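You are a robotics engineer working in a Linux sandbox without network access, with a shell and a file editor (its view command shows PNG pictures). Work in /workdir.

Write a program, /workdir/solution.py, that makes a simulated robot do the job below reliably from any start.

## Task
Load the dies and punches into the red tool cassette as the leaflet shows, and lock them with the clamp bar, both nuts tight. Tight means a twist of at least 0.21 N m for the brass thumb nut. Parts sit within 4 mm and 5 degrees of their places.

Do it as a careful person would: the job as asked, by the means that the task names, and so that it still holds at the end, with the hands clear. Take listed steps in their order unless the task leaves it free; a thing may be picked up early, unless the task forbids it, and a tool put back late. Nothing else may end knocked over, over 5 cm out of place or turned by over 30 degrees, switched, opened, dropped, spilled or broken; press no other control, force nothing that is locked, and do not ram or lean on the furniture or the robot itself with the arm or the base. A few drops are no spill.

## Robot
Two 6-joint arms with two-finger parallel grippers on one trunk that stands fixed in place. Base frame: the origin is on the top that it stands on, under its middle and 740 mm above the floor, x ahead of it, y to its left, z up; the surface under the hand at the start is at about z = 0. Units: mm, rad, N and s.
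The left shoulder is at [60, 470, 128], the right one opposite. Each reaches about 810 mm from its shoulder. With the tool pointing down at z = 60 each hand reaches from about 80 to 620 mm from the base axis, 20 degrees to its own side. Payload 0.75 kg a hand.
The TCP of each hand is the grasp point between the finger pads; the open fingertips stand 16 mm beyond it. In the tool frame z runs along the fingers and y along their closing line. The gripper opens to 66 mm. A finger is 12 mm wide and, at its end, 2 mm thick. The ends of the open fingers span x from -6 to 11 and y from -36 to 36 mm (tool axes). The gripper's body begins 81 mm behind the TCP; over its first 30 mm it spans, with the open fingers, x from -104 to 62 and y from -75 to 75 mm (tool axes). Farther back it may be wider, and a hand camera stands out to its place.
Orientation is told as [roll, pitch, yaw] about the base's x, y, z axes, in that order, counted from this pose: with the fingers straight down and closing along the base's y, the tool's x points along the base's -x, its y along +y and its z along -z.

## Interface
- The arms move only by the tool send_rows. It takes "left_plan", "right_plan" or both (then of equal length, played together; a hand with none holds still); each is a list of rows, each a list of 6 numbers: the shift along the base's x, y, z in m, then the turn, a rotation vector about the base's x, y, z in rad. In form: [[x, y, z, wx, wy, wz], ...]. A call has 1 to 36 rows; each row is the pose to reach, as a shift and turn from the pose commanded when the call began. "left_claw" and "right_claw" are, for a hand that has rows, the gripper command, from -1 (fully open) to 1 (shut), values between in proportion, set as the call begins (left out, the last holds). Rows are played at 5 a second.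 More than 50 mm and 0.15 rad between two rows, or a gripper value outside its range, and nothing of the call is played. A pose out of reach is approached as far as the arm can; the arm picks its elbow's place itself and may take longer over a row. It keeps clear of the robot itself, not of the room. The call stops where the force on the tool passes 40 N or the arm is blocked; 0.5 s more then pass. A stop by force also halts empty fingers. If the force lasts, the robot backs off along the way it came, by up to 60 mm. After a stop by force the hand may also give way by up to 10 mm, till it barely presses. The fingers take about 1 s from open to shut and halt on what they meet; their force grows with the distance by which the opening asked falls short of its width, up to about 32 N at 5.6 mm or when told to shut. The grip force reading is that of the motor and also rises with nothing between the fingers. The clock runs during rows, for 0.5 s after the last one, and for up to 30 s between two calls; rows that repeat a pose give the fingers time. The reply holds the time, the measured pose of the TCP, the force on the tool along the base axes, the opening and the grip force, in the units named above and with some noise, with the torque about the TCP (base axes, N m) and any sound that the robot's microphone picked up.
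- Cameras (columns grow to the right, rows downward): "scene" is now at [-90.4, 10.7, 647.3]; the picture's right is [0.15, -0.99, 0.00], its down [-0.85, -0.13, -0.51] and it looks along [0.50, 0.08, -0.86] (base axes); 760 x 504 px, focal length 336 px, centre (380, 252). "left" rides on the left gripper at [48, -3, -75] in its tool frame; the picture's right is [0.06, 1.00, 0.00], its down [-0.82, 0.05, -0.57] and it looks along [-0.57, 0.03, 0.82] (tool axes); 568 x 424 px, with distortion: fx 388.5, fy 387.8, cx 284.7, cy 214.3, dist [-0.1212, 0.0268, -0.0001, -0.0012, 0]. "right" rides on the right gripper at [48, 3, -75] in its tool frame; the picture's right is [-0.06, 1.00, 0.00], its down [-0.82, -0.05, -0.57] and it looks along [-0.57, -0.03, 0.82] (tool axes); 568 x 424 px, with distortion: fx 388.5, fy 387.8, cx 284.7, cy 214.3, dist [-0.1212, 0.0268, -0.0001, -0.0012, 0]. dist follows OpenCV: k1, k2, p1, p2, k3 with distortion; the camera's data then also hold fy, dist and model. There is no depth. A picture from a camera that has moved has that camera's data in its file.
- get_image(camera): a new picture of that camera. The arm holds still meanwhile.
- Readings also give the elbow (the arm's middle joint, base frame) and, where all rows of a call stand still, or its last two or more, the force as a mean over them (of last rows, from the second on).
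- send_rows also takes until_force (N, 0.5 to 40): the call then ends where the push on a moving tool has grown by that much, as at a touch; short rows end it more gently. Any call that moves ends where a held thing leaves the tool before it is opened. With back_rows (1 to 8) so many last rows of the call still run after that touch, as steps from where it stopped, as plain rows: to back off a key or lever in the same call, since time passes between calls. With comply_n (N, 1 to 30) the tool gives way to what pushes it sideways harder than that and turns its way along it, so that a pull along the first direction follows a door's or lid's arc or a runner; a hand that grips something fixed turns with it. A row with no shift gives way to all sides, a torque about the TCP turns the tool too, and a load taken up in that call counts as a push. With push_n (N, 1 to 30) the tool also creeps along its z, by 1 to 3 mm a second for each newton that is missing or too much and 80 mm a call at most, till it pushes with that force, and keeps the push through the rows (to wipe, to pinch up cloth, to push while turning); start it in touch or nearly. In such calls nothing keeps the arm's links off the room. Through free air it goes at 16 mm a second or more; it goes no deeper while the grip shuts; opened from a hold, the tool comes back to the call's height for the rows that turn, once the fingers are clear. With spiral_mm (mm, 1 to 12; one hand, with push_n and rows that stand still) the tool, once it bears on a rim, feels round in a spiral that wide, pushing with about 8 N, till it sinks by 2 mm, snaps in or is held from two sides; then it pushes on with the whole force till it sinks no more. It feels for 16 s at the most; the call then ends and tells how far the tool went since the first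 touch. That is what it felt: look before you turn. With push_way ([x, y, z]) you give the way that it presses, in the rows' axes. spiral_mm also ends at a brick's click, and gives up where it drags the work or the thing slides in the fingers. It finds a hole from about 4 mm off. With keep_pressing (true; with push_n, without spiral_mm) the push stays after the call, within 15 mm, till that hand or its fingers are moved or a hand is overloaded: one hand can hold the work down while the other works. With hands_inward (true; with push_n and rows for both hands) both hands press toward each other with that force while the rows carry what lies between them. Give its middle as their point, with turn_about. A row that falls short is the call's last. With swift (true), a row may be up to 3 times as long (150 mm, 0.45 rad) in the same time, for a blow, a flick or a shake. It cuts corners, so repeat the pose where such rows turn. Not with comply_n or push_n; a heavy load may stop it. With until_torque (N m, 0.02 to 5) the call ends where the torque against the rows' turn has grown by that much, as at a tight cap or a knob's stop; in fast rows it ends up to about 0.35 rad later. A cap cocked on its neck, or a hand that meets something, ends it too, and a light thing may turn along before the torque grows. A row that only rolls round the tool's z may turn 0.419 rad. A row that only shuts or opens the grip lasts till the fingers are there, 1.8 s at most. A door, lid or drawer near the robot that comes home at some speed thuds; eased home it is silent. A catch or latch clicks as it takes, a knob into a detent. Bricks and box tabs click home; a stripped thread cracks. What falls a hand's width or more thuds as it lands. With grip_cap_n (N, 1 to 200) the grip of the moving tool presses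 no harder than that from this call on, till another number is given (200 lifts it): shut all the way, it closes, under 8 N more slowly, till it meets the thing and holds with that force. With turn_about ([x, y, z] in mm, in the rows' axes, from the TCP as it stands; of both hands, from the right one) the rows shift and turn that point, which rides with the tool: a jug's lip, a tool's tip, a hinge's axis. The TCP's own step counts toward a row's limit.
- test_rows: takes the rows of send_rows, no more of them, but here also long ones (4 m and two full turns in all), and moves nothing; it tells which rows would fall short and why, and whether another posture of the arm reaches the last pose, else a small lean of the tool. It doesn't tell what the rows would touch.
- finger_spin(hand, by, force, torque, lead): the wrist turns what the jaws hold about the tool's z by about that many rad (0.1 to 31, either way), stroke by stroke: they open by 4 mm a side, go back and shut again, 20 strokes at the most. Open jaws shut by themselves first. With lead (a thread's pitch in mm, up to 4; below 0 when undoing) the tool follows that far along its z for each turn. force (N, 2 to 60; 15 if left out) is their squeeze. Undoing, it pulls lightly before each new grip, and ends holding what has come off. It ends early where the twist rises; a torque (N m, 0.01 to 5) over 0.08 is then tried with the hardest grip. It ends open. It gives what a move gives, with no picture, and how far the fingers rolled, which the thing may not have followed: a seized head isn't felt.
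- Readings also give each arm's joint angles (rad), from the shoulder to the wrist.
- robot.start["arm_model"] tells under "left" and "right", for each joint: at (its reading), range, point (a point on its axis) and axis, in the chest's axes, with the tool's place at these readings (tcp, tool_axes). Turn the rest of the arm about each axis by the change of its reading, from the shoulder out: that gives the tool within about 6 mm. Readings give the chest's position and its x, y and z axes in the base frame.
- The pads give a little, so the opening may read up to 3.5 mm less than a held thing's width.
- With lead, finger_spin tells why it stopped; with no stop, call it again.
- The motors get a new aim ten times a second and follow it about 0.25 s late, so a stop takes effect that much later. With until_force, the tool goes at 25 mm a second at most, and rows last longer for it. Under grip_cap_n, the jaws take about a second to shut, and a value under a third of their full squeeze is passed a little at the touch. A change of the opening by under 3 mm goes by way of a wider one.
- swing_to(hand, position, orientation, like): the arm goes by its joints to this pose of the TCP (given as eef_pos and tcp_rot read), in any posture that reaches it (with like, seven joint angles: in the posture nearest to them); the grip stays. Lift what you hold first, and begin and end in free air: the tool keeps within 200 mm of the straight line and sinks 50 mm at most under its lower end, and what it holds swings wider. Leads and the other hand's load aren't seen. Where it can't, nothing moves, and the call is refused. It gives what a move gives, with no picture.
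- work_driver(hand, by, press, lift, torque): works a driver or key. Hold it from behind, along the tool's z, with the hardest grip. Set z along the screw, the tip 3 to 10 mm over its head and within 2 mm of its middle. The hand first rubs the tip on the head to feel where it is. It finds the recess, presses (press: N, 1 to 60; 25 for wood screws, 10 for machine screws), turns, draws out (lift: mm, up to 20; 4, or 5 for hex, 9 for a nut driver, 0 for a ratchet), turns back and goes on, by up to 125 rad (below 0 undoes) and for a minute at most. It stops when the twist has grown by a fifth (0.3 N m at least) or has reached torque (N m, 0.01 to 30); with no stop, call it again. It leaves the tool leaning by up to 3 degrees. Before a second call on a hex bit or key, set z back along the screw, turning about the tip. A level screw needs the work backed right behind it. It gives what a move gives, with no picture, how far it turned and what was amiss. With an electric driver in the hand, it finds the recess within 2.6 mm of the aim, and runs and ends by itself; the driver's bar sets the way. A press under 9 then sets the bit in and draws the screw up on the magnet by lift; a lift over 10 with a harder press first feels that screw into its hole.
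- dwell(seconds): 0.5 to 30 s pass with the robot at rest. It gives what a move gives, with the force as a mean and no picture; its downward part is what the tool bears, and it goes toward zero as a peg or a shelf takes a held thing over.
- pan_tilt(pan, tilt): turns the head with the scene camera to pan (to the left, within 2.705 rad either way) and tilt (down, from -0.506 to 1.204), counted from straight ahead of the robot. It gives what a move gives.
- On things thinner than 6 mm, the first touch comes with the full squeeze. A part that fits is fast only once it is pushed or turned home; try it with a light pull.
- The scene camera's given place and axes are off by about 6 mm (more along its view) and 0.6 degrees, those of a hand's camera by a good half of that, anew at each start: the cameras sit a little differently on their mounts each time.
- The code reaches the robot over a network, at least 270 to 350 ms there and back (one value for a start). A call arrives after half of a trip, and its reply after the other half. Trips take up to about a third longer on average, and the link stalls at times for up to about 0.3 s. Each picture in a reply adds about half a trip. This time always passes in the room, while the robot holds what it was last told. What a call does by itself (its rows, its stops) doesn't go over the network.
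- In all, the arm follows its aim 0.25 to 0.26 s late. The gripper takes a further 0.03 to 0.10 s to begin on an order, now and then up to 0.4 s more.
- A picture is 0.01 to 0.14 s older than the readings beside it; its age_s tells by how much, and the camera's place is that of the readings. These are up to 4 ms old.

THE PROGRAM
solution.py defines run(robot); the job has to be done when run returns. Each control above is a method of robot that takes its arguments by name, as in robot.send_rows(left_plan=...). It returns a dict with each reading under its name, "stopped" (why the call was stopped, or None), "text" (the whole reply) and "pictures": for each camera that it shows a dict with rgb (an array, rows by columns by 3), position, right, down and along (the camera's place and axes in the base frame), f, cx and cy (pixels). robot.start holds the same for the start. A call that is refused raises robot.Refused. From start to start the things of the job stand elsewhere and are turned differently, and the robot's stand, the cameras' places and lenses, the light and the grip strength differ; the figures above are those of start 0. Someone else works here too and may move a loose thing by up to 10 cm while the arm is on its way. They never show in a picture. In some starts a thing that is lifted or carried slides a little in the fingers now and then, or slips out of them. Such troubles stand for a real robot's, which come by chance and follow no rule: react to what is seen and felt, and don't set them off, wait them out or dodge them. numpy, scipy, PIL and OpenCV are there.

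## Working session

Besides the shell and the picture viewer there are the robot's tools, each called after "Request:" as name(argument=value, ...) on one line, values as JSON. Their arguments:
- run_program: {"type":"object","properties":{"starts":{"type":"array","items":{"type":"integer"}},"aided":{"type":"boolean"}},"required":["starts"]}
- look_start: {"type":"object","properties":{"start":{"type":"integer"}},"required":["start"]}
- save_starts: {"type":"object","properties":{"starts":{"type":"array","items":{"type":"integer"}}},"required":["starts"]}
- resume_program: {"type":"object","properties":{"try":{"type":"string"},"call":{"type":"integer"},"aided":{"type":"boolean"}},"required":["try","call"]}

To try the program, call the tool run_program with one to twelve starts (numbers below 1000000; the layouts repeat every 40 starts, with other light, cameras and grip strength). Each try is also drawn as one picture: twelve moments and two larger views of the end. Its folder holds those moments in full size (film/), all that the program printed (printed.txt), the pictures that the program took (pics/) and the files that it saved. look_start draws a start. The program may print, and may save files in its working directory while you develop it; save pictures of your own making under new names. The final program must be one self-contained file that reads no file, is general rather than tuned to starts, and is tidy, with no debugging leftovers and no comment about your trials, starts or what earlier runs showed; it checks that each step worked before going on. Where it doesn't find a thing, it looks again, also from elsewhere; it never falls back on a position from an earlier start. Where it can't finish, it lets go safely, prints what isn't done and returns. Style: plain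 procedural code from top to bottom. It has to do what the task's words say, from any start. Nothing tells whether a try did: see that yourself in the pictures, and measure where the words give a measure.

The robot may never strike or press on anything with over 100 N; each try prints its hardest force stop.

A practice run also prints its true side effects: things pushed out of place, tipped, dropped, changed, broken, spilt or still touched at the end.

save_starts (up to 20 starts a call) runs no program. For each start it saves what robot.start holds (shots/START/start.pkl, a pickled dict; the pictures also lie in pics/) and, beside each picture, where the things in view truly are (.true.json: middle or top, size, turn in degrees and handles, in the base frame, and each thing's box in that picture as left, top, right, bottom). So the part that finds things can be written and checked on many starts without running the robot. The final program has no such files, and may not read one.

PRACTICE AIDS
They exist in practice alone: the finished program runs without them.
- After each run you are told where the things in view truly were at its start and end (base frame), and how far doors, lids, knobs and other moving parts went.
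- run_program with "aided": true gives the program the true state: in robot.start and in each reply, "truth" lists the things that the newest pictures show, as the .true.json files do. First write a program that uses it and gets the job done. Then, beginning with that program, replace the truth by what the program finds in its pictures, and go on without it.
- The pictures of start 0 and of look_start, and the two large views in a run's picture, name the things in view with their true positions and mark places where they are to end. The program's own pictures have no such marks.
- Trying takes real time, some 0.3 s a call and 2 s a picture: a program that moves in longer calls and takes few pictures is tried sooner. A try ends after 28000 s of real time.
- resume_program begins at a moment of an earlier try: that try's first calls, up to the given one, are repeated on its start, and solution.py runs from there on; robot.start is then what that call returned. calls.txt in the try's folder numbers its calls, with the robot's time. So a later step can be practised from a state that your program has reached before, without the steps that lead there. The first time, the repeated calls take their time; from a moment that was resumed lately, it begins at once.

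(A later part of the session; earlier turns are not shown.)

View /workdir/runs/038_start207/film.png

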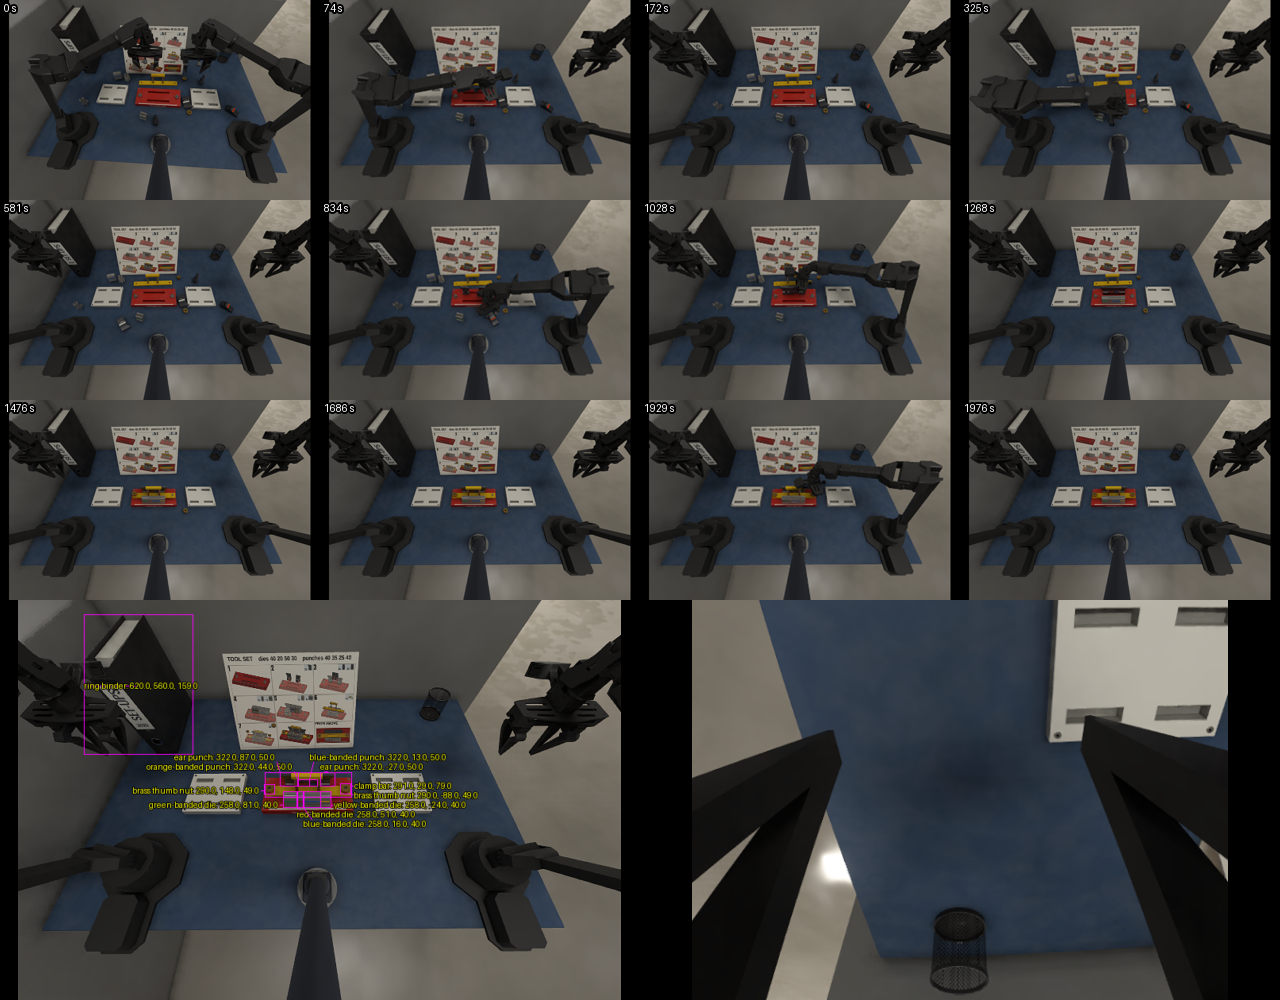

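Request:
run_program(starts=[212,213,214,215,216,217,218,219,220,221,222,223], aided=false)

```text
start 212: the program ran to its end; ended at 1689 s after 683 calls; force stops 0; side effects: none; picture: runs/039_start212/film.png
truly, at the start (base frame, mm): green-banded die middle [198.0, 317.0, 30.0], turned 116.0 degrees; red-banded die middle [212.0, 560.0, 30.0], turned 77.0 degrees; blue-banded die middle [470.0, 398.0, 30.0], turned 99.0 degrees; yellow-banded die middle [204.0, 224.0, 30.0], turned 39.0 degrees; ear punch middle [443.0, -232.0, 40.0], turned -51.0 degrees; orange-banded punch middle [462.0, -44.0, 40.0], turned 86.0 degrees; blue-banded punch middle [134.0, -180.0, 40.0], turned 145.0 degrees; ear punch middle [99.0, 114.0, 40.0], turned -156.0 degrees; clamp bar middle [399.0, 152.0, 47.0], turned -83.0 degrees; brass thumb nut middle [467.0, 177.0, 9.0], turned -10.0 degrees; brass thumb nut middle [131.0, -296.0, 9.0], turned 127.0 degrees; leaflet middle [638.0, 57.0, 133.0], turned -81.0 degrees
truly, at the end (base frame, mm): green-banded die middle [258.0, 181.0, 40.0], turned 90.0 degrees; red-banded die middle [258.0, 151.0, 40.0], turned -90.0 degrees; blue-banded die middle [258.0, 116.0, 40.0], turned 90.0 degrees; yellow-banded die middle [258.0, 76.0, 40.0], turned 90.0 degrees; ear punch middle [322.0, 73.0, 50.0], turned -90.0 degrees; orange-banded punch middle [322.0, 143.0, 50.0], turned 90.0 degrees; blue-banded punch middle [322.0, 113.0, 50.0], turned 90.0 degrees; ear punch middle [322.0, 187.0, 50.0], turned 90.0 degrees; clamp bar middle [291.0, 129.0, 79.0], turned -90.0 degrees; brass thumb nut middle [290.0, 248.0, 49.0], turned -3.0 degrees; brass thumb nut middle [290.0, 12.0, 49.0], turned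 -108.0 degrees
Setback: the blue die is not where it was
All parts are in the cassette and both nuts are tight.

start 213: the program ran to its end; ended at 1559 s after 652 calls; force stops 0; side effects: none; picture: runs/039_start213/film.png
truly, at the start (base frame, mm): green-banded die middle [364.0, 209.0, 17.0], turned 80.0 degrees; red-banded die middle [260.0, 493.0, 10.0], turned 149.0 degrees; blue-banded die middle [72.0, 272.0, 30.0], turned 15.0 degrees; yellow-banded die middle [162.0, 212.0, 30.0], turned 146.0 degrees; ear punch middle [53.0, -148.0, 40.0], turned -139.0 degrees; orange-banded punch middle [509.0, -243.0, 40.0], turned 70.0 degrees; blue-banded punch middle [446.0, -154.0, 40.0], turned 56.0 degrees; ear punch middle [284.0, -393.0, 40.0], turned 126.0 degrees; clamp bar middle [432.0, 162.0, 47.0], turned 100.0 degrees; brass thumb nut middle [166.0, 151.0, 9.0], turned 70.0 degrees; brass thumb nut middle [188.0, -62.0, 9.0], turned -89.0 degrees; leaflet middle [623.0, 107.0, 133.0], turned -98.0 degrees
truly, at the end (base frame, mm): green-banded die middle [258.0, 81.0, 40.0], turned 90.0 degrees; red-banded die middle [258.0, 51.0, 40.0], turned -90.0 degrees; blue-banded die middle [258.0, 15.0, 40.0], turned -90.0 degrees; yellow-banded die middle [258.0, -25.0, 40.0], turned 90.0 degrees; ear punch middle [322.0, 87.0, 50.0], turned 90.0 degrees; orange-banded punch middle [322.0, 44.0, 50.0], turned 90.0 degrees; blue-banded punch middle [322.0, 14.0, 50.0], turned 90.0 degrees; ear punch middle [322.0, -27.0, 50.0], turned -90.0 degrees; clamp bar middle [290.0, 30.0, 79.0], turned 90.0 degrees; brass thumb nut middle [290.0, 148.0, 49.0], turned 143.0 degrees; brass thumb nut middle [290.0, -88.0, 49.0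], turned -2.0 degrees; ring binder middle [620.0, 560.0, 159.0], turned -88.0 degrees
All parts are in the cassette and both nuts are tight.

start 214: the program ran to its end; ended at 1550 s after 638 calls; force stops 0; side effects: none; picture: runs/039_start214/film.png
truly, at the start (base frame, mm): green-banded die middle [330.0, 399.0, 30.0], turned 53.0 degrees; red-banded die middle [142.0, -16.0, 30.0], turned 75.0 degrees; blue-banded die middle [338.0, 153.0, 30.0], turned -40.0 degrees; yellow-banded die middle [274.0, 160.0, 30.0], turned 2.0 degrees; ear punch middle [178.0, -328.0, 40.0], turned -64.0 degrees; orange-banded punch middle [470.0, -293.0, 40.0], turned 124.0 degrees; blue-banded punch middle [219.0, -446.0, 40.0], turned 10.0 degrees; ear punch middle [166.0, -119.0, 40.0], turned 106.0 degrees; clamp bar middle [424.0, -30.0, 47.0], turned 73.0 degrees; brass thumb nut middle [79.0, 134.0, 9.0], turned -171.0 degrees; brass thumb nut middle [450.0, -412.0, 9.0], turned 6.0 degrees; leaflet middle [633.0, 0.0, 133.0], turned -83.0 degrees; pen pot middle [690.0, -520.0, 49.0], turned -90.0 degrees
truly, at the end (base frame, mm): green-banded die middle [258.0, 31.0, 40.0], turned 90.0 degrees; red-banded die middle [258.0, 1.0, 40.0], turned -90.0 degrees; blue-banded die middle [258.0, -34.0, 40.0], turned -90.0 degrees; yellow-banded die middle [258.0, -76.0, 40.0], turned -90.0 degrees; ear punch middle [322.0, -76.0, 50.0], turned -90.0 degrees; orange-banded punch middle [322.0, -7.0, 50.0], turned -90.0 degrees; blue-banded punch middle [322.0, -37.0, 50.0], turned -90.0 degrees; ear punch middle [322.0, 37.0, 50.0], turned 90.0 degrees; clamp bar middle [291.0, -20.0, 79.0], turned 90.0 degrees; brass thumb nut middle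 [290.0, 98.0, 49.0], turned -143.0 degrees; brass thumb nut middle [290.0, -138.0, 49.0], turned 9.0 degrees; ring binder middle [620.0, 510.0, 159.0], turned -88.0 degrees
All parts are in the cassette and both nuts are tight.

start 215: the program ran to its end; ended at 1423 s after 612 calls; force stops 0; side effects: none; picture: runs/039_start215/film.png
truly, at the start (base frame, mm): green-banded die middle [420.0, 241.0, 30.0], turned 160.0 degrees; red-banded die middle [79.0, 261.0, 30.0], turned -34.0 degrees; blue-banded die middle [157.0, 74.0, 30.0], turned -7.0 degrees; yellow-banded die middle [149.0, 241.0, 30.0], turned 39.0 degrees; ear punch middle [395.0, -141.0, 40.0], turned -5.0 degrees; orange-banded punch middle [170.0, -151.0, 40.0], turned 122.0 degrees; blue-banded punch middle [447.0, -270.0, 40.0], turned 5.0 degrees; ear punch middle [171.0, -275.0, 40.0], turned 26.0 degrees; clamp bar middle [436.0, 38.0, 47.0], turned -89.0 degrees; brass thumb nut middle [102.0, 152.0, 9.0], turned 89.0 degrees; brass thumb nut middle [170.0, -45.0, 9.0], turned -98.0 degrees; leaflet middle [611.0, 101.0, 133.0], turned -90.0 degrees
truly, at the end (base frame, mm): green-banded die middle [258.0, 81.0, 40.0], turned 90.0 degrees; red-banded die middle [258.0, 51.0, 40.0], turned -90.0 degrees; blue-banded die middle [258.0, 16.0, 40.0], turned 90.0 degrees; yellow-banded die middle [258.0, -24.0, 40.0], turned 90.0 degrees; ear punch middle [322.0, 87.0, 50.0], turned 90.0 degrees; orange-banded punch middle [322.0, 44.0, 50.0], turned -90.0 degrees; blue-banded punch middle [322.0, 12.0, 50.0], turned 90.0 degrees; ear punch middle [322.0, -27.0, 50.0], turned -90.0 degrees; clamp bar middle [289.0, 29.0, 79.0], turned -90.0 degrees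; brass thumb nut middle [290.0, 148.0, 49.0], turned 128.0 degrees; brass thumb nut middle [290.0, -88.0, 49.0], turned -91.0 degrees; ring binder middle [620.0, 560.0, 159.0], turned -88.0 degrees
All parts are in the cassette and both nuts are tight.

start 216: the program ran to its end; ended at 1682 s after 721 calls; force stops 0; side effects: none; picture: runs/039_start216/film.png
truly, at the start (base frame, mm): green-banded die middle [514.0, 294.0, 30.0], turned 100.0 degrees; red-banded die middle [458.0, 228.0, 30.0], turned 0.0 degrees; blue-banded die middle [117.0, 99.0, 30.0], turned -156.0 degrees; yellow-banded die middle [413.0, 304.0, 30.0], turned -12.0 degrees; ear punch middle [115.0, -59.0, 40.0], turned 90.0 degrees; orange-banded punch middle [16.0, -128.0, 40.0], turned -78.0 degrees; blue-banded punch middle [410.0, -385.0, 40.0], turned 62.0 degrees; ear punch middle [448.0, -179.0, 40.0], turned -119.0 degrees; clamp bar middle [406.0, 5.0, 47.0], turned -106.0 degrees; brass thumb nut middle [100.0, 212.0, 9.0], turned 101.0 degrees; brass thumb nut middle [131.0, -324.0, 9.0], turned -63.0 degrees; leaflet middle [626.0, -23.0, 133.0], turned -96.0 degrees
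truly, at the end (base frame, mm): green-banded die middle [258.0, 31.0, 40.0], turned -90.0 degrees; red-banded die middle [258.0, 1.0, 40.0], turned 90.0 degrees; blue-banded die middle [258.0, -34.0, 40.0], turned -90.0 degrees; yellow-banded die middle [258.0, -75.0, 40.0], turned -90.0 degrees; ear punch middle [322.0, 37.0, 50.0], turned 90.0 degrees; orange-banded punch middle [322.0, -6.0, 50.0], turned -90.0 degrees; blue-banded punch middle [322.0, -38.0, 50.0], turned 90.0 degrees; ear punch middle [322.0, -77.0, 50.0], turned -90.0 degrees; clamp bar middle [290.0, -21.0, 79.0], turned -90.0 degrees; brass thumb nut middle [290.0, 98.0, 49.0], turned 147.0 degrees; brass thumb nut middle [290.0, -138.0, 49.0], turned 22.0 degrees; ring binder middle [620.0, 510.0, 159.0], turned -88.0 degrees
Setback: stopped in row 15 (left hand): the held thing left the tool; the commanded pose is now the measured one
All parts are in the cassette and both nuts are tight.

start 217: the program ran to its end; ended at 1520 s after 626 calls; force stops 0; side effects: none; picture: runs/039_start217/film.png
truly, at the start (base frame, mm): green-banded die middle [136.0, 325.0, 30.0], turned -173.0 degrees; red-banded die middle [45.0, 328.0, 30.0], turned 178.0 degrees; blue-banded die middle [331.0, 201.0, 30.0], turned -4.0 degrees; yellow-banded die middle [414.0, 392.0, 30.0], turned 15.0 degrees; ear punch middle [353.0, -284.0, 40.0], turned 65.0 degrees; orange-banded punch middle [347.0, -64.0, 40.0], turned -14.0 degrees; blue-banded punch middle [56.0, -227.0, 40.0], turned 0.0 degrees; ear punch middle [108.0, -46.0, 40.0], turned -8.0 degrees; clamp bar middle [398.0, 147.0, 47.0], turned -91.0 degrees; brass thumb nut middle [30.0, 125.0, 9.0], turned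 -176.0 degrees; brass thumb nut middle [415.0, -88.0, 9.0], turned -10.0 degrees; leaflet middle [567.0, -35.0, 133.0], turned -87.0 degrees
truly, at the end (base frame, mm): green-banded die middle [208.0, 81.0, 40.0], turned -90.0 degrees; red-banded die middle [208.0, 51.0, 40.0], turned 90.0 degrees; blue-banded die middle [208.0, 16.0, 40.0], turned -90.0 degrees; yellow-banded die middle [208.0, -26.0, 40.0], turned 90.0 degrees; ear punch middle [272.0, -27.0, 50.0], turned -90.0 degrees; orange-banded punch middle [272.0, 43.0, 50.0], turned 90.0 degrees; blue-banded punch middle [272.0, 12.0, 50.0], turned 90.0 degrees; ear punch middle [272.0, 87.0, 50.0], turned 90.0 degrees; clamp bar middle [241.0, 30.0, 79.0], turned 90.0 degrees; brass thumb nut middle [240.0, 148.0, 49.0], turned -94.0 degrees; brass thumb nut middle [240.0, -88.0, 49.0], turned 60.0 degrees; ring binder middle [570.0, 560.0, 159.0], turned -88.0 degrees
All parts are in the cassette and both nuts are tight.

start 218: the program ran to its end; ended at 1648 s after 703 calls; force stops 0; side effects: none; picture: runs/039_start218/film.png
truly, at the start (base frame, mm): green-banded die middle [465.0, 255.0, 30.0], turned -94.0 degrees; red-banded die middle [400.0, 234.0, 30.0], turned 139.0 degrees; blue-banded die middle [164.0, 374.0, 30.0], turned 19.0 degrees; yellow-banded die middle [133.0, 108.0, 30.0], turned -76.0 degrees; ear punch middle [435.0, -133.0, 40.0], turned 53.0 degrees; orange-banded punch middle [373.0, -435.0, 14.0], turned -4.0 degrees; blue-banded punch middle [141.0, -251.0, 40.0], turned 17.0 degrees; ear punch middle [443.0, -265.0, 40.0], turned -58.0 degrees; clamp bar middle [417.0, 54.0, 47.0], turned -85.0 degrees; brass thumb nut middle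 [161.0, 198.0, 9.0], turned 27.0 degrees; brass thumb nut middle [243.0, -426.0, 9.0], turned -103.0 degrees; leaflet middle [618.0, 77.0, 133.0], turned -88.0 degrees; pen pot middle [690.0, -470.0, 49.0], turned -90.0 degrees
truly, at the end (base frame, mm): green-banded die middle [258.0, 81.0, 40.0], turned -90.0 degrees; red-banded die middle [258.0, 51.0, 40.0], turned 90.0 degrees; blue-banded die middle [258.0, 16.0, 40.0], turned -90.0 degrees; yellow-banded die middle [258.0, -25.0, 40.0], turned -90.0 degrees; ear punch middle [322.0, 87.0, 50.0], turned 90.0 degrees; orange-banded punch middle [322.0, 43.0, 50.0], turned -90.0 degrees; blue-banded punch middle [322.0, 13.0, 50.0], turned -90.0 degrees; ear punch middle [322.0, -27.0, 50.0], turned -90.0 degrees; clamp bar middle [290.0, 30.0, 79.0], turned -90.0 degrees; brass thumb nut middle [290.0, 148.0, 49.0], turned 112.0 degrees; brass thumb nut middle [290.0, -88.0, 49.0], turned -36.0 degrees; ring binder middle [620.0, 560.0, 159.0], turned -88.0 degrees
Setback: the blue die is not where it was
All parts are in the cassette and both nuts are tight.

start 219: the program ran to its end; ended at 1460 s after 607 calls; force stops 0; side effects: none; picture: runs/039_start219/film.png
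truly, at the start (base frame, mm): green-banded die middle [272.0, 443.0, 30.0], turned 157.0 degrees; red-banded die middle [199.0, 189.0, 30.0], turned 64.0 degrees; blue-banded die middle [364.0, 193.0, 30.0], turned -22.0 degrees; yellow-banded die middle [423.0, 320.0, 30.0], turned 138.0 degrees; ear punch middle [286.0, -389.0, 40.0], turned 55.0 degrees; orange-banded punch middle [354.0, -442.0, 40.0], turned -8.0 degrees; blue-banded punch middle [143.0, -147.0, 40.0], turned -58.0 degrees; ear punch middle [124.0, 49.0, 40.0], turned 144.0 degrees; clamp bar middle [414.0, -63.0, 47.0], turned 98.0 degrees; brass thumb nut middle [54.0, 100.0, 9.0], turned 15.0 degrees; brass thumb nut middle [448.0, -343.0, 9.0], turned -139.0 degrees; leaflet middle [640.0, -27.0, 133.0], turned -98.0 degrees
truly, at the end (base frame, mm): green-banded die middle [258.0, 81.0, 40.0], turned 90.0 degrees; red-banded die middle [258.0, 51.0, 40.0], turned 90.0 degrees; blue-banded die middle [258.0, 16.0, 40.0], turned 90.0 degrees; yellow-banded die middle [258.0, -24.0, 40.0], turned 90.0 degrees; ear punch middle [322.0, -27.0, 50.0], turned -90.0 degrees; orange-banded punch middle [322.0, 44.0, 50.0], turned -90.0 degrees; blue-banded punch middle [322.0, 14.0, 50.0], turned 90.0 degrees; ear punch middle [322.0, 87.0, 50.0], turned 90.0 degrees; clamp bar middle [291.0, 29.0, 79.0], turned 90.0 degrees; brass thumb nut middle [290.0, 148.0, 49.0], turned 37.0 degrees; brass thumb nut middle [290.0, -88.0, 49.0], turned -122.0 degrees; ring binder middle [620.0, 560.0, 159.0], turned -88.0 degrees
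All parts are in the cassette and both nuts are tight.

start 220: the program ran to its end; ended at 1707 s after 706 calls; force stops 0; side effects: none; picture: runs/039_start220/film.png
truly, at the start (base frame, mm): green-banded die middle [434.0, 184.0, 30.0], turned 121.0 degrees; red-banded die middle [326.0, 198.0, 30.0], turned 49.0 degrees; blue-banded die middle [447.0, 299.0, 30.0], turned 112.0 degrees; yellow-banded die middle [26.0, 224.0, 30.0], turned 44.0 degrees; ear punch middle [117.0, -50.0, 40.0], turned -127.0 degrees; orange-banded punch middle [150.0, -302.0, 40.0], turned -8.0 degrees; blue-banded punch middle [389.0, -113.0, 14.0], turned -13.0 degrees; ear punch middle [483.0, -286.0, 40.0], turned 132.0 degrees; clamp bar middle [436.0, -73.0, 47.0], turned -82.0 degrees; brass thumb nut middle [97.0, 53.0, 9.0], turned 54.0 degrees; brass thumb nut middle [158.0, 20.0, 9.0], turned -21.0 degrees; leaflet middle [620.0, 42.0, 133.0], turned -84.0 degrees
truly, at the end (base frame, mm): green-banded die middle [258.0, 81.0, 40.0], turned 90.0 degrees; red-banded die middle [258.0, 51.0, 40.0], turned 90.0 degrees; blue-banded die middle [258.0, 16.0, 40.0], turned 90.0 degrees; yellow-banded die middle [258.0, -25.0, 40.0], turned 90.0 degrees; ear punch middle [322.0, 87.0, 50.0], turned 90.0 degrees; orange-banded punch middle [322.0, 44.0, 50.0], turned -90.0 degrees; blue-banded punch middle [322.0, 13.0, 50.0], turned 90.0 degrees; ear punch middle [322.0, -27.0, 50.0], turned -90.0 degrees; clamp bar middle [291.0, 30.0, 79.0], turned -90.0 degrees; brass thumb nut middle [290.0, 148.0, 49.0], turned 146.0 degrees; brass thumb nut middle [290.0, -88.0, 49.0], turned 143.0 degrees; ring binder middle [620.0, 560.0, 159.0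], turned -88.0 degrees
Setback: stopped in row 1 (right hand): the held thing left the tool; the commanded pose is now the measured one
All parts are in the cassette and both nuts are tight.

start 221: the program ran to its end; ended at 1405 s after 598 calls; force stops 0; side effects: none; picture: runs/039_start221/film.png
truly, at the start (base frame, mm): green-banded die middle [505.0, 320.0, 30.0], turned -11.0 degrees; red-banded die middle [97.0, 63.0, 30.0], turned 91.0 degrees; blue-banded die middle [244.0, 165.0, 30.0], turned 159.0 degrees; yellow-banded die middle [365.0, 170.0, 30.0], turned 114.0 degrees; ear punch middle [423.0, -287.0, 40.0], turned -26.0 degrees; orange-banded punch middle [151.0, -61.0, 40.0], turned 23.0 degrees; blue-banded punch middle [365.0, -367.0, 40.0], turned -62.0 degrees; ear punch middle [282.0, -192.0, 40.0], turned -10.0 degrees; clamp bar middle [377.0, -68.0, 47.0], turned -102.0 degrees; brass thumb nut middle [-29.0, 164.0, 9.0], turned -27.0 degrees; brass thumb nut middle [72.0, -98.0, 9.0], turned 142.0 degrees; leaflet middle [574.0, 31.0, 133.0], turned -91.0 degrees
truly, at the end (base frame, mm): green-banded die middle [208.0, 31.0, 40.0], turned -90.0 degrees; red-banded die middle [208.0, 1.0, 40.0], turned 90.0 degrees; blue-banded die middle [208.0, -34.0, 40.0], turned -90.0 degrees; yellow-banded die middle [208.0, -74.0, 40.0], turned 90.0 degrees; ear punch middle [272.0, -77.0, 50.0], turned -90.0 degrees; orange-banded punch middle [272.0, -6.0, 50.0], turned -90.0 degrees; blue-banded punch middle [272.0, -37.0, 50.0], turned -90.0 degrees; ear punch middle [272.0, 37.0, 50.0], turned 90.0 degrees; clamp bar middle [240.0, -20.0, 79.0], turned -90.0 degrees; brass thumb nut middle [240.0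, 98.0, 49.0], turned 55.0 degrees; brass thumb nut middle [240.0, -138.0, 49.0], turned -152.0 degrees; ring binder middle [570.0, 510.0, 159.0], turned -88.0 degrees
All parts are in the cassette and both nuts are tight.

start 222: the program ran to its end; ended at 1416 s after 619 calls; force stops 0; side effects: none; picture: runs/039_start222/film.png
truly, at the start (base frame, mm): green-banded die middle [400.0, 369.0, 30.0], turned -20.0 degrees; red-banded die middle [413.0, 424.0, 30.0], turned -85.0 degrees; blue-banded die middle [378.0, 161.0, 30.0], turned 73.0 degrees; yellow-banded die middle [160.0, -42.0, 30.0], turned 82.0 degrees; ear punch middle [412.0, -463.0, 14.0], turned -137.0 degrees; orange-banded punch middle [62.0, -69.0, 40.0], turned -60.0 degrees; blue-banded punch middle [167.0, -335.0, 40.0], turned -26.0 degrees; ear punch middle [68.0, -319.0, 40.0], turned -44.0 degrees; clamp bar middle [458.0, 156.0, 47.0], turned -89.0 degrees; brass thumb nut middle [395.0, -164.0, 9.0], turned -155.0 degrees; brass thumb nut middle [130.0, 135.0, 9.0], turned 149.0 degrees; leaflet middle [628.0, 23.0, 133.0], turned -95.0 degrees
truly, at the end (base frame, mm): green-banded die middle [258.0, 31.0, 40.0], turned -90.0 degrees; red-banded die middle [258.0, 1.0, 40.0], turned 90.0 degrees; blue-banded die middle [258.0, -34.0, 40.0], turned -90.0 degrees; yellow-banded die middle [258.0, -75.0, 40.0], turned 90.0 degrees; ear punch middle [322.0, -77.0, 50.0], turned -90.0 degrees; orange-banded punch middle [322.0, -7.0, 50.0], turned -90.0 degrees; blue-banded punch middle [322.0, -37.0, 50.0], turned -90.0 degrees; ear punch middle [322.0, 37.0, 50.0], turned 90.0 degrees; clamp bar middle [291.0, -20.0, 79.0], turned -90.0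 degrees; brass thumb nut middle [290.0, -138.0, 49.0], turned -138.0 degrees; brass thumb nut middle [290.0, 98.0, 49.0], turned -140.0 degrees; ring binder middle [620.0, 510.0, 159.0], turned -88.0 degrees
All parts are in the cassette and both nuts are tight.

start 223: the program ran to its end; ended at 1656 s after 680 calls; force stops 0; side effects: none; picture: runs/039_start223/film.png
truly, at the start (base frame, mm): green-banded die middle [397.0, 12.0, 30.0], turned -67.0 degrees; red-banded die middle [176.0, 194.0, 30.0], turned -124.0 degrees; blue-banded die middle [159.0, 116.0, 30.0], turned 103.0 degrees; yellow-banded die middle [93.0, 302.0, 30.0], turned 78.0 degrees; ear punch middle [124.0, -142.0, 40.0], turned 154.0 degrees; orange-banded punch middle [149.0, -231.0, 40.0], turned 61.0 degrees; blue-banded punch middle [486.0, -366.0, 40.0], turned 92.0 degrees; ear punch middle [348.0, -500.0, 40.0], turned 108.0 degrees; clamp bar middle [430.0, 219.0, 47.0], turned -73.0 degrees; brass thumb nut middle [194.0, 406.0, 9.0], turned -93.0 degrees; brass thumb nut middle [112.0, -55.0, 9.0], turned 34.0 degrees; leaflet middle [625.0, -117.0, 133.0], turned -95.0 degrees
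truly, at the end (base frame, mm): green-banded die middle [258.0, -19.0, 40.0], turned -90.0 degrees; red-banded die middle [258.0, -49.0, 40.0], turned -90.0 degrees; blue-banded die middle [258.0, -84.0, 40.0], turned 90.0 degrees; yellow-banded die middle [258.0, -125.0, 40.0], turned -90.0 degrees; ear punch middle [322.0, -13.0, 50.0], turned 90.0 degrees; orange-banded punch middle [322.0, -57.0, 50.0], turned -90.0 degrees; blue-banded punch middle [322.0, -87.0, 50.0], turned 90.0 degrees; ear punch middle [322.0, -127.0, 50.0], turned -90.0 degrees; clamp bar middle [291.0, -71.0, 79.0], turned -90.0 degrees; brass thumb nut middle [290.0, 48.0, 49.0], turned -83.0 degrees; brass thumb nut middle [290.0, -188.0, 49.0], turned 115.0 degrees; ring binder middle [620.0, 460.0, 159.0], turned -88.0 degrees
Setback: stopped in row 12 (right hand): the held thing left the tool; the commanded pose is now the measured one
Setback: stopped in row 19 (right hand): the held thing left the tool; the commanded pose is now the measured one
Setback: stopped in row 16 (left hand): the held thing left the tool; the commanded pose is now the measured one
All parts are in the cassette and both nuts are tight.
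```

```bash
cd /workdir; cmp solution.py old/fallback_038.py && cmp solution.py runs/039_start223/solution.py && echo unchanged; for d in runs/039_start2*; do echo "$d: $(grep -c Setback $d/printed.txt) $(tail -1 $d/printed.txt)"; done
```

```text
unchanged
runs/039_start212: 1 All parts are in the cassette and both nuts are tight.
runs/039_start213: 0 All parts are in the cassette and both nuts are tight.
runs/039_start214: 0 All parts are in the cassette and both nuts are tight.
runs/039_start215: 0 All parts are in the cassette and both nuts are tight.
runs/039_start216: 1 All parts are in the cassette and both nuts are tight.
runs/039_start217: 0 All parts are in the cassette and both nuts are tight.
runs/039_start218: 1 All parts are in the cassette and both nuts are tight.
runs/039_start219: 0 All parts are in the cassette and both nuts are tight.
runs/039_start220: 1 All parts are in the cassette and both nuts are tight.
runs/039_start221: 0 All parts are in the cassette and both nuts are tight.
runs/039_start222: 0 All parts are in the cassette and both nuts are tight.
runs/039_start223: 3 All parts are in the cassette and both nuts are tight.
```

View /workdir/runs/039_start223/film.png

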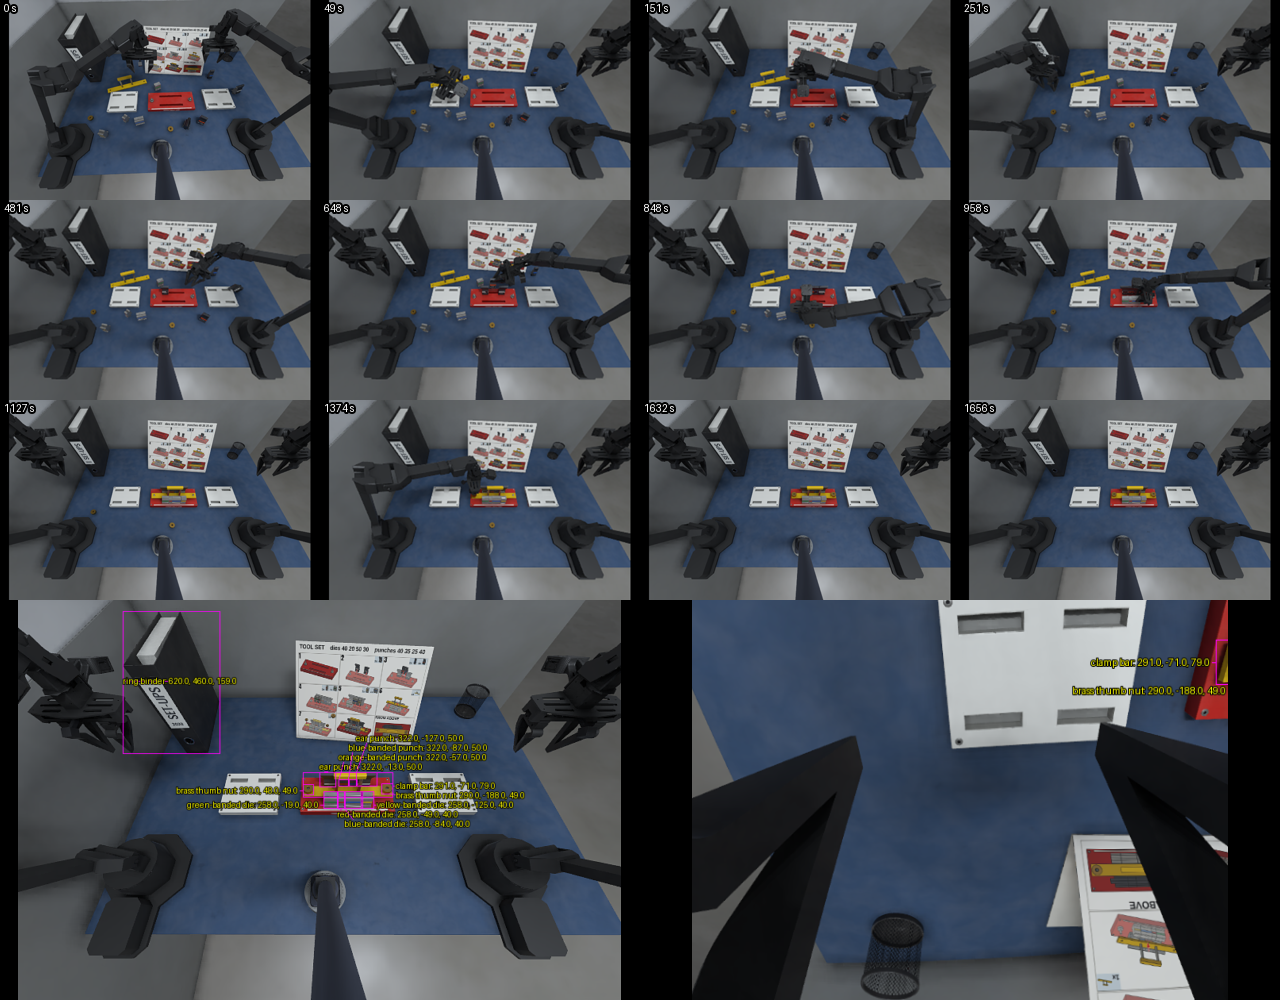

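Request:
run_program(starts=[224,225,226,227,228,229,230,231], aided=false)

```text
start 224: the program ran to its end; ended at 1672 s after 696 calls; force stops 0; side effects: none; picture: runs/040_start224/film.png
truly, at the start (base frame, mm): green-banded die middle [196.0, 440.0, 17.0], turned 17.0 degrees; red-banded die middle [501.0, 337.0, 30.0], turned -36.0 degrees; blue-banded die middle [165.0, 310.0, 30.0], turned 53.0 degrees; yellow-banded die middle [260.0, 564.0, 30.0], turned -20.0 degrees; ear punch middle [174.0, -340.0, 40.0], turned -174.0 degrees; orange-banded punch middle [424.0, -110.0, 40.0], turned -102.0 degrees; blue-banded punch middle [427.0, -222.0, 40.0], turned -138.0 degrees; ear punch middle [298.0, -56.0, 40.0], turned -128.0 degrees; clamp bar middle [419.0, 188.0, 47.0], turned -90.0 degrees; brass thumb nut middle [197.0, -21.0, 9.0], turned -139.0 degrees; brass thumb nut middle [190.0, 117.0, 9.0], turned -15.0 degrees; leaflet middle [597.0, 67.0, 133.0], turned -80.0 degrees; ring binder middle [620.0, 660.0, 159.0], turned -88.0 degrees
truly, at the end (base frame, mm): green-banded die middle [258.0, 181.0, 40.0], turned -90.0 degrees; red-banded die middle [258.0, 151.0, 40.0], turned 90.0 degrees; blue-banded die middle [258.0, 116.0, 40.0], turned 90.0 degrees; yellow-banded die middle [258.0, 75.0, 40.0], turned 90.0 degrees; ear punch middle [322.0, 73.0, 50.0], turned -90.0 degrees; orange-banded punch middle [322.0, 143.0, 50.0], turned -90.0 degrees; blue-banded punch middle [322.0, 112.0, 50.0], turned -90.0 degrees; ear punch middle [322.0, 187.0, 50.0], turned 90.0 degrees; clamp bar middle [291.0, 130.0, 79.0], turned -90.0 degrees; brass thumb nut middle [290.0, 12.0, 49.0], turned -47.0 degrees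; brass thumb nut middle [290.0, 248.0, 49.0], turned -4.0 degrees
All parts are in the cassette and both nuts are tight.

start 225: the program ran to its end; ended at 1493 s after 622 calls; force stops 0; side effects: none; picture: runs/040_start225/film.png
truly, at the start (base frame, mm): green-banded die middle [289.0, 400.0, 30.0], turned 41.0 degrees; red-banded die middle [124.0, 120.0, 30.0], turned -171.0 degrees; blue-banded die middle [379.0, 171.0, 30.0], turned 94.0 degrees; yellow-banded die middle [364.0, 257.0, 30.0], turned 107.0 degrees; ear punch middle [100.0, -319.0, 40.0], turned -106.0 degrees; orange-banded punch middle [465.0, -331.0, 40.0], turned -153.0 degrees; blue-banded punch middle [384.0, -297.0, 40.0], turned -13.0 degrees; ear punch middle [120.0, -104.0, 40.0], turned -146.0 degrees; clamp bar middle [347.0, -42.0, 47.0], turned -91.0 degrees; brass thumb nut middle [83.0, 249.0, 9.0], turned 158.0 degrees; brass thumb nut middle [145.0, -7.0, 9.0], turned -167.0 degrees; leaflet middle [578.0, -66.0, 133.0], turned -96.0 degrees
truly, at the end (base frame, mm): green-banded die middle [208.0, 31.0, 40.0], turned -90.0 degrees; red-banded die middle [208.0, 1.0, 40.0], turned 90.0 degrees; blue-banded die middle [208.0, -34.0, 40.0], turned -90.0 degrees; yellow-banded die middle [208.0, -74.0, 40.0], turned 90.0 degrees; ear punch middle [272.0, -77.0, 50.0], turned -90.0 degrees; orange-banded punch middle [272.0, -6.0, 50.0], turned -90.0 degrees; blue-banded punch middle [272.0, -37.0, 50.0], turned -90.0 degrees; ear punch middle [272.0, 37.0, 50.0], turned 90.0 degrees; clamp bar middle [240.0, -19.0, 79.0], turned -90.0 degrees; brass thumb nut middle [240.0, 98.0, 49.0], turned -140.0 degrees; brass thumb nut middle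 [240.0, -138.0, 49.0], turned -66.0 degrees; ring binder middle [570.0, 510.0, 159.0], turned -88.0 degrees
All parts are in the cassette and both nuts are tight.

start 226: the program ran to its end; ended at 1548 s after 657 calls; force stops 0; side effects: none; picture: runs/040_start226/film.png
truly, at the start (base frame, mm): green-banded die middle [243.0, 509.0, 30.0], turned 146.0 degrees; red-banded die middle [129.0, 90.0, 30.0], turned 143.0 degrees; blue-banded die middle [126.0, 213.0, 30.0], turned -150.0 degrees; yellow-banded die middle [415.0, 250.0, 30.0], turned -117.0 degrees; ear punch middle [45.0, -203.0, 40.0], turned -79.0 degrees; orange-banded punch middle [96.0, -126.0, 40.0], turned -164.0 degrees; blue-banded punch middle [317.0, -138.0, 24.0], turned 170.0 degrees; ear punch middle [344.0, -404.0, 40.0], turned 14.0 degrees; clamp bar middle [437.0, -11.0, 47.0], turned -81.0 degrees; brass thumb nut middle [114.0, -55.0, 9.0], turned 30.0 degrees; brass thumb nut middle [112.0, -195.0, 9.0], turned -149.0 degrees; leaflet middle [624.0, 77.0, 133.0], turned -87.0 degrees
truly, at the end (base frame, mm): green-banded die middle [258.0, 81.0, 40.0], turned 90.0 degrees; red-banded die middle [258.0, 51.0, 40.0], turned 90.0 degrees; blue-banded die middle [258.0, 16.0, 40.0], turned -90.0 degrees; yellow-banded die middle [258.0, -25.0, 40.0], turned -90.0 degrees; ear punch middle [322.0, 87.0, 50.0], turned 90.0 degrees; orange-banded punch middle [322.0, 44.0, 50.0], turned -90.0 degrees; blue-banded punch middle [322.0, 12.0, 50.0], turned -90.0 degrees; ear punch middle [322.0, -27.0, 50.0], turned -90.0 degrees; clamp bar middle [291.0, 29.0, 79.0], turned -90.0 degrees; brass thumb nut middle [290.0, 148.0, 49.0], turned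 97.0 degrees; brass thumb nut middle [290.0, -88.0, 49.0], turned -81.0 degrees; ring binder middle [620.0, 560.0, 159.0], turned -88.0 degrees
All parts are in the cassette and both nuts are tight.

start 227: the program ran to its end; ended at 1528 s after 657 calls; force stops 0; side effects: none; picture: runs/040_start227/film.png
truly, at the start (base frame, mm): green-banded die middle [414.0, 436.0, 30.0], turned -51.0 degrees; red-banded die middle [188.0, 341.0, 30.0], turned 24.0 degrees; blue-banded die middle [399.0, 249.0, 30.0], turned -74.0 degrees; yellow-banded die middle [437.0, 360.0, 30.0], turned 92.0 degrees; ear punch middle [98.0, -268.0, 40.0], turned 108.0 degrees; orange-banded punch middle [205.0, -96.0, 40.0], turned -89.0 degrees; blue-banded punch middle [481.0, -273.0, 40.0], turned -179.0 degrees; ear punch middle [397.0, -396.0, 14.0], turned -103.0 degrees; clamp bar middle [402.0, 16.0, 47.0], turned -89.0 degrees; brass thumb nut middle [471.0, 96.0, 9.0], turned 71.0 degrees; brass thumb nut middle [450.0, -184.0, 9.0], turned 123.0 degrees; leaflet middle [635.0, 34.0, 133.0], turned -88.0 degrees
truly, at the end (base frame, mm): green-banded die middle [258.0, 81.0, 40.0], turned -90.0 degrees; red-banded die middle [258.0, 51.0, 40.0], turned -90.0 degrees; blue-banded die middle [258.0, 16.0, 40.0], turned -90.0 degrees; yellow-banded die middle [258.0, -26.0, 40.0], turned 90.0 degrees; ear punch middle [322.0, 87.0, 50.0], turned 90.0 degrees; orange-banded punch middle [322.0, 43.0, 50.0], turned -90.0 degrees; blue-banded punch middle [322.0, 12.0, 50.0], turned -90.0 degrees; ear punch middle [322.0, -27.0, 50.0], turned -90.0 degrees; clamp bar middle [291.0, 30.0, 79.0], turned -90.0 degrees; brass thumb nut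 middle [290.0, 148.0, 49.0], turned 128.0 degrees; brass thumb nut middle [290.0, -88.0, 49.0], turned -171.0 degrees; ring binder middle [620.0, 560.0, 159.0], turned -88.0 degrees
All parts are in the cassette and both nuts are tight.

start 228: the program ran to its end; ended at 1538 s after 662 calls; force stops 0; side effects: none; picture: runs/040_start228/film.png
truly, at the start (base frame, mm): green-banded die middle [438.0, 212.0, 30.0], turned -107.0 degrees; red-banded die middle [508.0, 381.0, 30.0], turned -172.0 degrees; blue-banded die middle [134.0, 119.0, 30.0], turned -32.0 degrees; yellow-banded die middle [37.0, 297.0, 30.0], turned 10.0 degrees; ear punch middle [413.0, -173.0, 40.0], turned 100.0 degrees; orange-banded punch middle [170.0, -306.0, 40.0], turned -40.0 degrees; blue-banded punch middle [472.0, -258.0, 40.0], turned 75.0 degrees; ear punch middle [479.0, -317.0, 40.0], turned 16.0 degrees; clamp bar middle [430.0, 13.0, 47.0], turned -86.0 degrees; brass thumb nut middle [203.0, 263.0, 9.0], turned -114.0 degrees; brass thumb nut middle [60.0, -143.0, 9.0], turned 113.0 degrees; leaflet middle [628.0, 86.0, 133.0], turned -78.0 degrees
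truly, at the end (base frame, mm): green-banded die middle [258.0, 81.0, 40.0], turned -90.0 degrees; red-banded die middle [258.0, 51.0, 40.0], turned -90.0 degrees; blue-banded die middle [258.0, 16.0, 40.0], turned 90.0 degrees; yellow-banded die middle [258.0, -25.0, 40.0], turned -90.0 degrees; ear punch middle [322.0, 87.0, 50.0], turned 90.0 degrees; orange-banded punch middle [322.0, 43.0, 50.0], turned 90.0 degrees; blue-banded punch middle [322.0, 13.0, 50.0], turned 90.0 degrees; ear punch middle [322.0, -27.0, 50.0], turned -90.0 degrees; clamp bar middle [291.0, 29.0, 79.0], turned -90.0 degrees; brass thumb nut middle [290.0, 148.0, 49.0], turned -54.0 degrees; brass thumb nut middle [290.0, -88.0, 49.0], turned 164.0 degrees; ring binder middle [620.0, 560.0, 159.0], turned -88.0 degrees
Setback: the green die is not where it was
All parts are in the cassette and both nuts are tight.

start 229: the program ran to its end; ended at 1620 s after 737 calls; force stops 0; side effects: none; picture: runs/040_start229/film.png
truly, at the start (base frame, mm): green-banded die middle [181.0, 371.0, 30.0], turned 14.0 degrees; red-banded die middle [462.0, 291.0, 30.0], turned -40.0 degrees; blue-banded die middle [67.0, 187.0, 30.0], turned -139.0 degrees; yellow-banded die middle [562.0, 298.0, 30.0], turned 118.0 degrees; ear punch middle [286.0, -246.0, 40.0], turned -111.0 degrees; orange-banded punch middle [445.0, -311.0, 40.0], turned -82.0 degrees; blue-banded punch middle [432.0, -129.0, 40.0], turned 21.0 degrees; ear punch middle [177.0, -294.0, 40.0], turned 106.0 degrees; clamp bar middle [438.0, 109.0, 47.0], turned 100.0 degrees; brass thumb nut middle [143.0, 139.0, 9.0], turned 27.0 degrees; brass thumb nut middle [142.0, -107.0, 9.0],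 turned 140.0 degrees; leaflet middle [624.0, -97.0, 133.0], turned -88.0 degrees; ring binder middle [620.0, 460.0, 159.0], turned -88.0 degrees
truly, at the end (base frame, mm): green-banded die middle [258.0, -19.0, 40.0], turned 90.0 degrees; red-banded die middle [258.0, -49.0, 40.0], turned -90.0 degrees; blue-banded die middle [258.0, -84.0, 40.0], turned -90.0 degrees; yellow-banded die middle [258.0, -126.0, 40.0], turned 90.0 degrees; ear punch middle [322.0, -13.0, 50.0], turned 90.0 degrees; orange-banded punch middle [322.0, -56.0, 50.0], turned 90.0 degrees; blue-banded punch middle [322.0, -88.0, 50.0], turned 90.0 degrees; ear punch middle [322.0, -127.0, 50.0], turned -90.0 degrees; clamp bar middle [291.0, -71.0, 79.0], turned 90.0 degrees; brass thumb nut middle [290.0, 48.0, 49.0], turned 128.0 degrees; brass thumb nut middle [290.0, -188.0, 49.0], turned -160.0 degrees; ring binder middle [620.0, 460.0, 159.0], turned -88.0 degrees
All parts are in the cassette and both nuts are tight.

start 230: the program ran to its end; ended at 1570 s after 658 calls; force stops 0; side effects: none; picture: runs/040_start230/film.png
truly, at the start (base frame, mm): green-banded die middle [410.0, 236.0, 30.0], turned 51.0 degrees; red-banded die middle [357.0, 383.0, 30.0], turned -122.0 degrees; blue-banded die middle [293.0, 430.0, 17.0], turned 165.0 degrees; yellow-banded die middle [110.0, 299.0, 30.0], turned 81.0 degrees; ear punch middle [399.0, -217.0, 40.0], turned 175.0 degrees; orange-banded punch middle [75.0, -81.0, 40.0], turned -171.0 degrees; blue-banded punch middle [107.0, -317.0, 40.0], turned 153.0 degrees; ear punch middle [438.0, -341.0, 40.0], turned 15.0 degrees; clamp bar middle [372.0, -18.0, 47.0], turned -82.0 degrees; brass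 thumb nut middle [141.0, 142.0, 9.0], turned 168.0 degrees; brass thumb nut middle [126.0, -177.0, 9.0], turned -129.0 degrees; leaflet middle [555.0, 5.0, 133.0], turned -89.0 degrees
truly, at the end (base frame, mm): green-banded die middle [208.0, 31.0, 40.0], turned -90.0 degrees; red-banded die middle [208.0, 1.0, 40.0], turned -90.0 degrees; blue-banded die middle [208.0, -34.0, 40.0], turned 90.0 degrees; yellow-banded die middle [208.0, -75.0, 40.0], turned -90.0 degrees; ear punch middle [272.0, 37.0, 50.0], turned 90.0 degrees; orange-banded punch middle [272.0, -7.0, 50.0], turned 90.0 degrees; blue-banded punch middle [272.0, -36.0, 50.0], turned 90.0 degrees; ear punch middle [272.0, -77.0, 50.0], turned -90.0 degrees; clamp bar middle [241.0, -20.0, 79.0], turned -90.0 degrees; brass thumb nut middle [240.0, 98.0, 49.0], turned -128.0 degrees; brass thumb nut middle [240.0, -138.0, 49.0], turned -123.0 degrees; ring binder middle [570.0, 510.0, 159.0], turned -88.0 degrees
All parts are in the cassette and both nuts are tight.

start 231: the program ran to its end; ended at 1405 s after 607 calls; force stops 0; side effects: none; picture: runs/040_start231/film.png
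truly, at the start (base frame, mm): green-banded die middle [425.0, 231.0, 30.0], turned 104.0 degrees; red-banded die middle [246.0, 197.0, 30.0], turned -130.0 degrees; blue-banded die middle [41.0, 219.0, 30.0], turned 24.0 degrees; yellow-banded die middle [173.0, 59.0, 30.0], turned -45.0 degrees; ear punch middle [92.0, -315.0, 40.0], turned -168.0 degrees; orange-banded punch middle [430.0, -203.0, 40.0], turned 18.0 degrees; blue-banded punch middle [169.0, -214.0, 40.0], turned 102.0 degrees; ear punch middle [98.0, -138.0, 40.0], turned -106.0 degrees; clamp bar middle [404.0, 37.0, 47.0], turned -91.0 degrees; brass thumb nut middle [492.0, 320.0, 9.0], turned 87.0 degrees; brass thumb nut middle [180.0, -13.0, 9.0], turned -76.0 degrees; leaflet middle [601.0, -63.0, 133.0], turned -93.0 degrees
truly, at the end (base frame, mm): green-banded die middle [258.0, 81.0, 40.0], turned 90.0 degrees; red-banded die middle [258.0, 51.0, 40.0], turned 90.0 degrees; blue-banded die middle [258.0, 16.0, 40.0], turned 90.0 degrees; yellow-banded die middle [258.0, -25.0, 40.0], turned -90.0 degrees; ear punch middle [322.0, -27.0, 50.0], turned -90.0 degrees; orange-banded punch middle [322.0, 42.0, 50.0], turned 90.0 degrees; blue-banded punch middle [322.0, 12.0, 50.0], turned 90.0 degrees; ear punch middle [322.0, 87.0, 50.0], turned 90.0 degrees; clamp bar middle [291.0, 29.0, 79.0], turned -90.0 degrees; brass thumb nut middle [290.0, 148.0, 49.0], turned -157.0 degrees; brass thumb nut middle [290.0, -88.0, 49.0], turned 37.0 degrees; ring binder middle [620.0, 560.0, 159.0], turned -88.0 degrees
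All parts are in the cassette and both nuts are tight.
```

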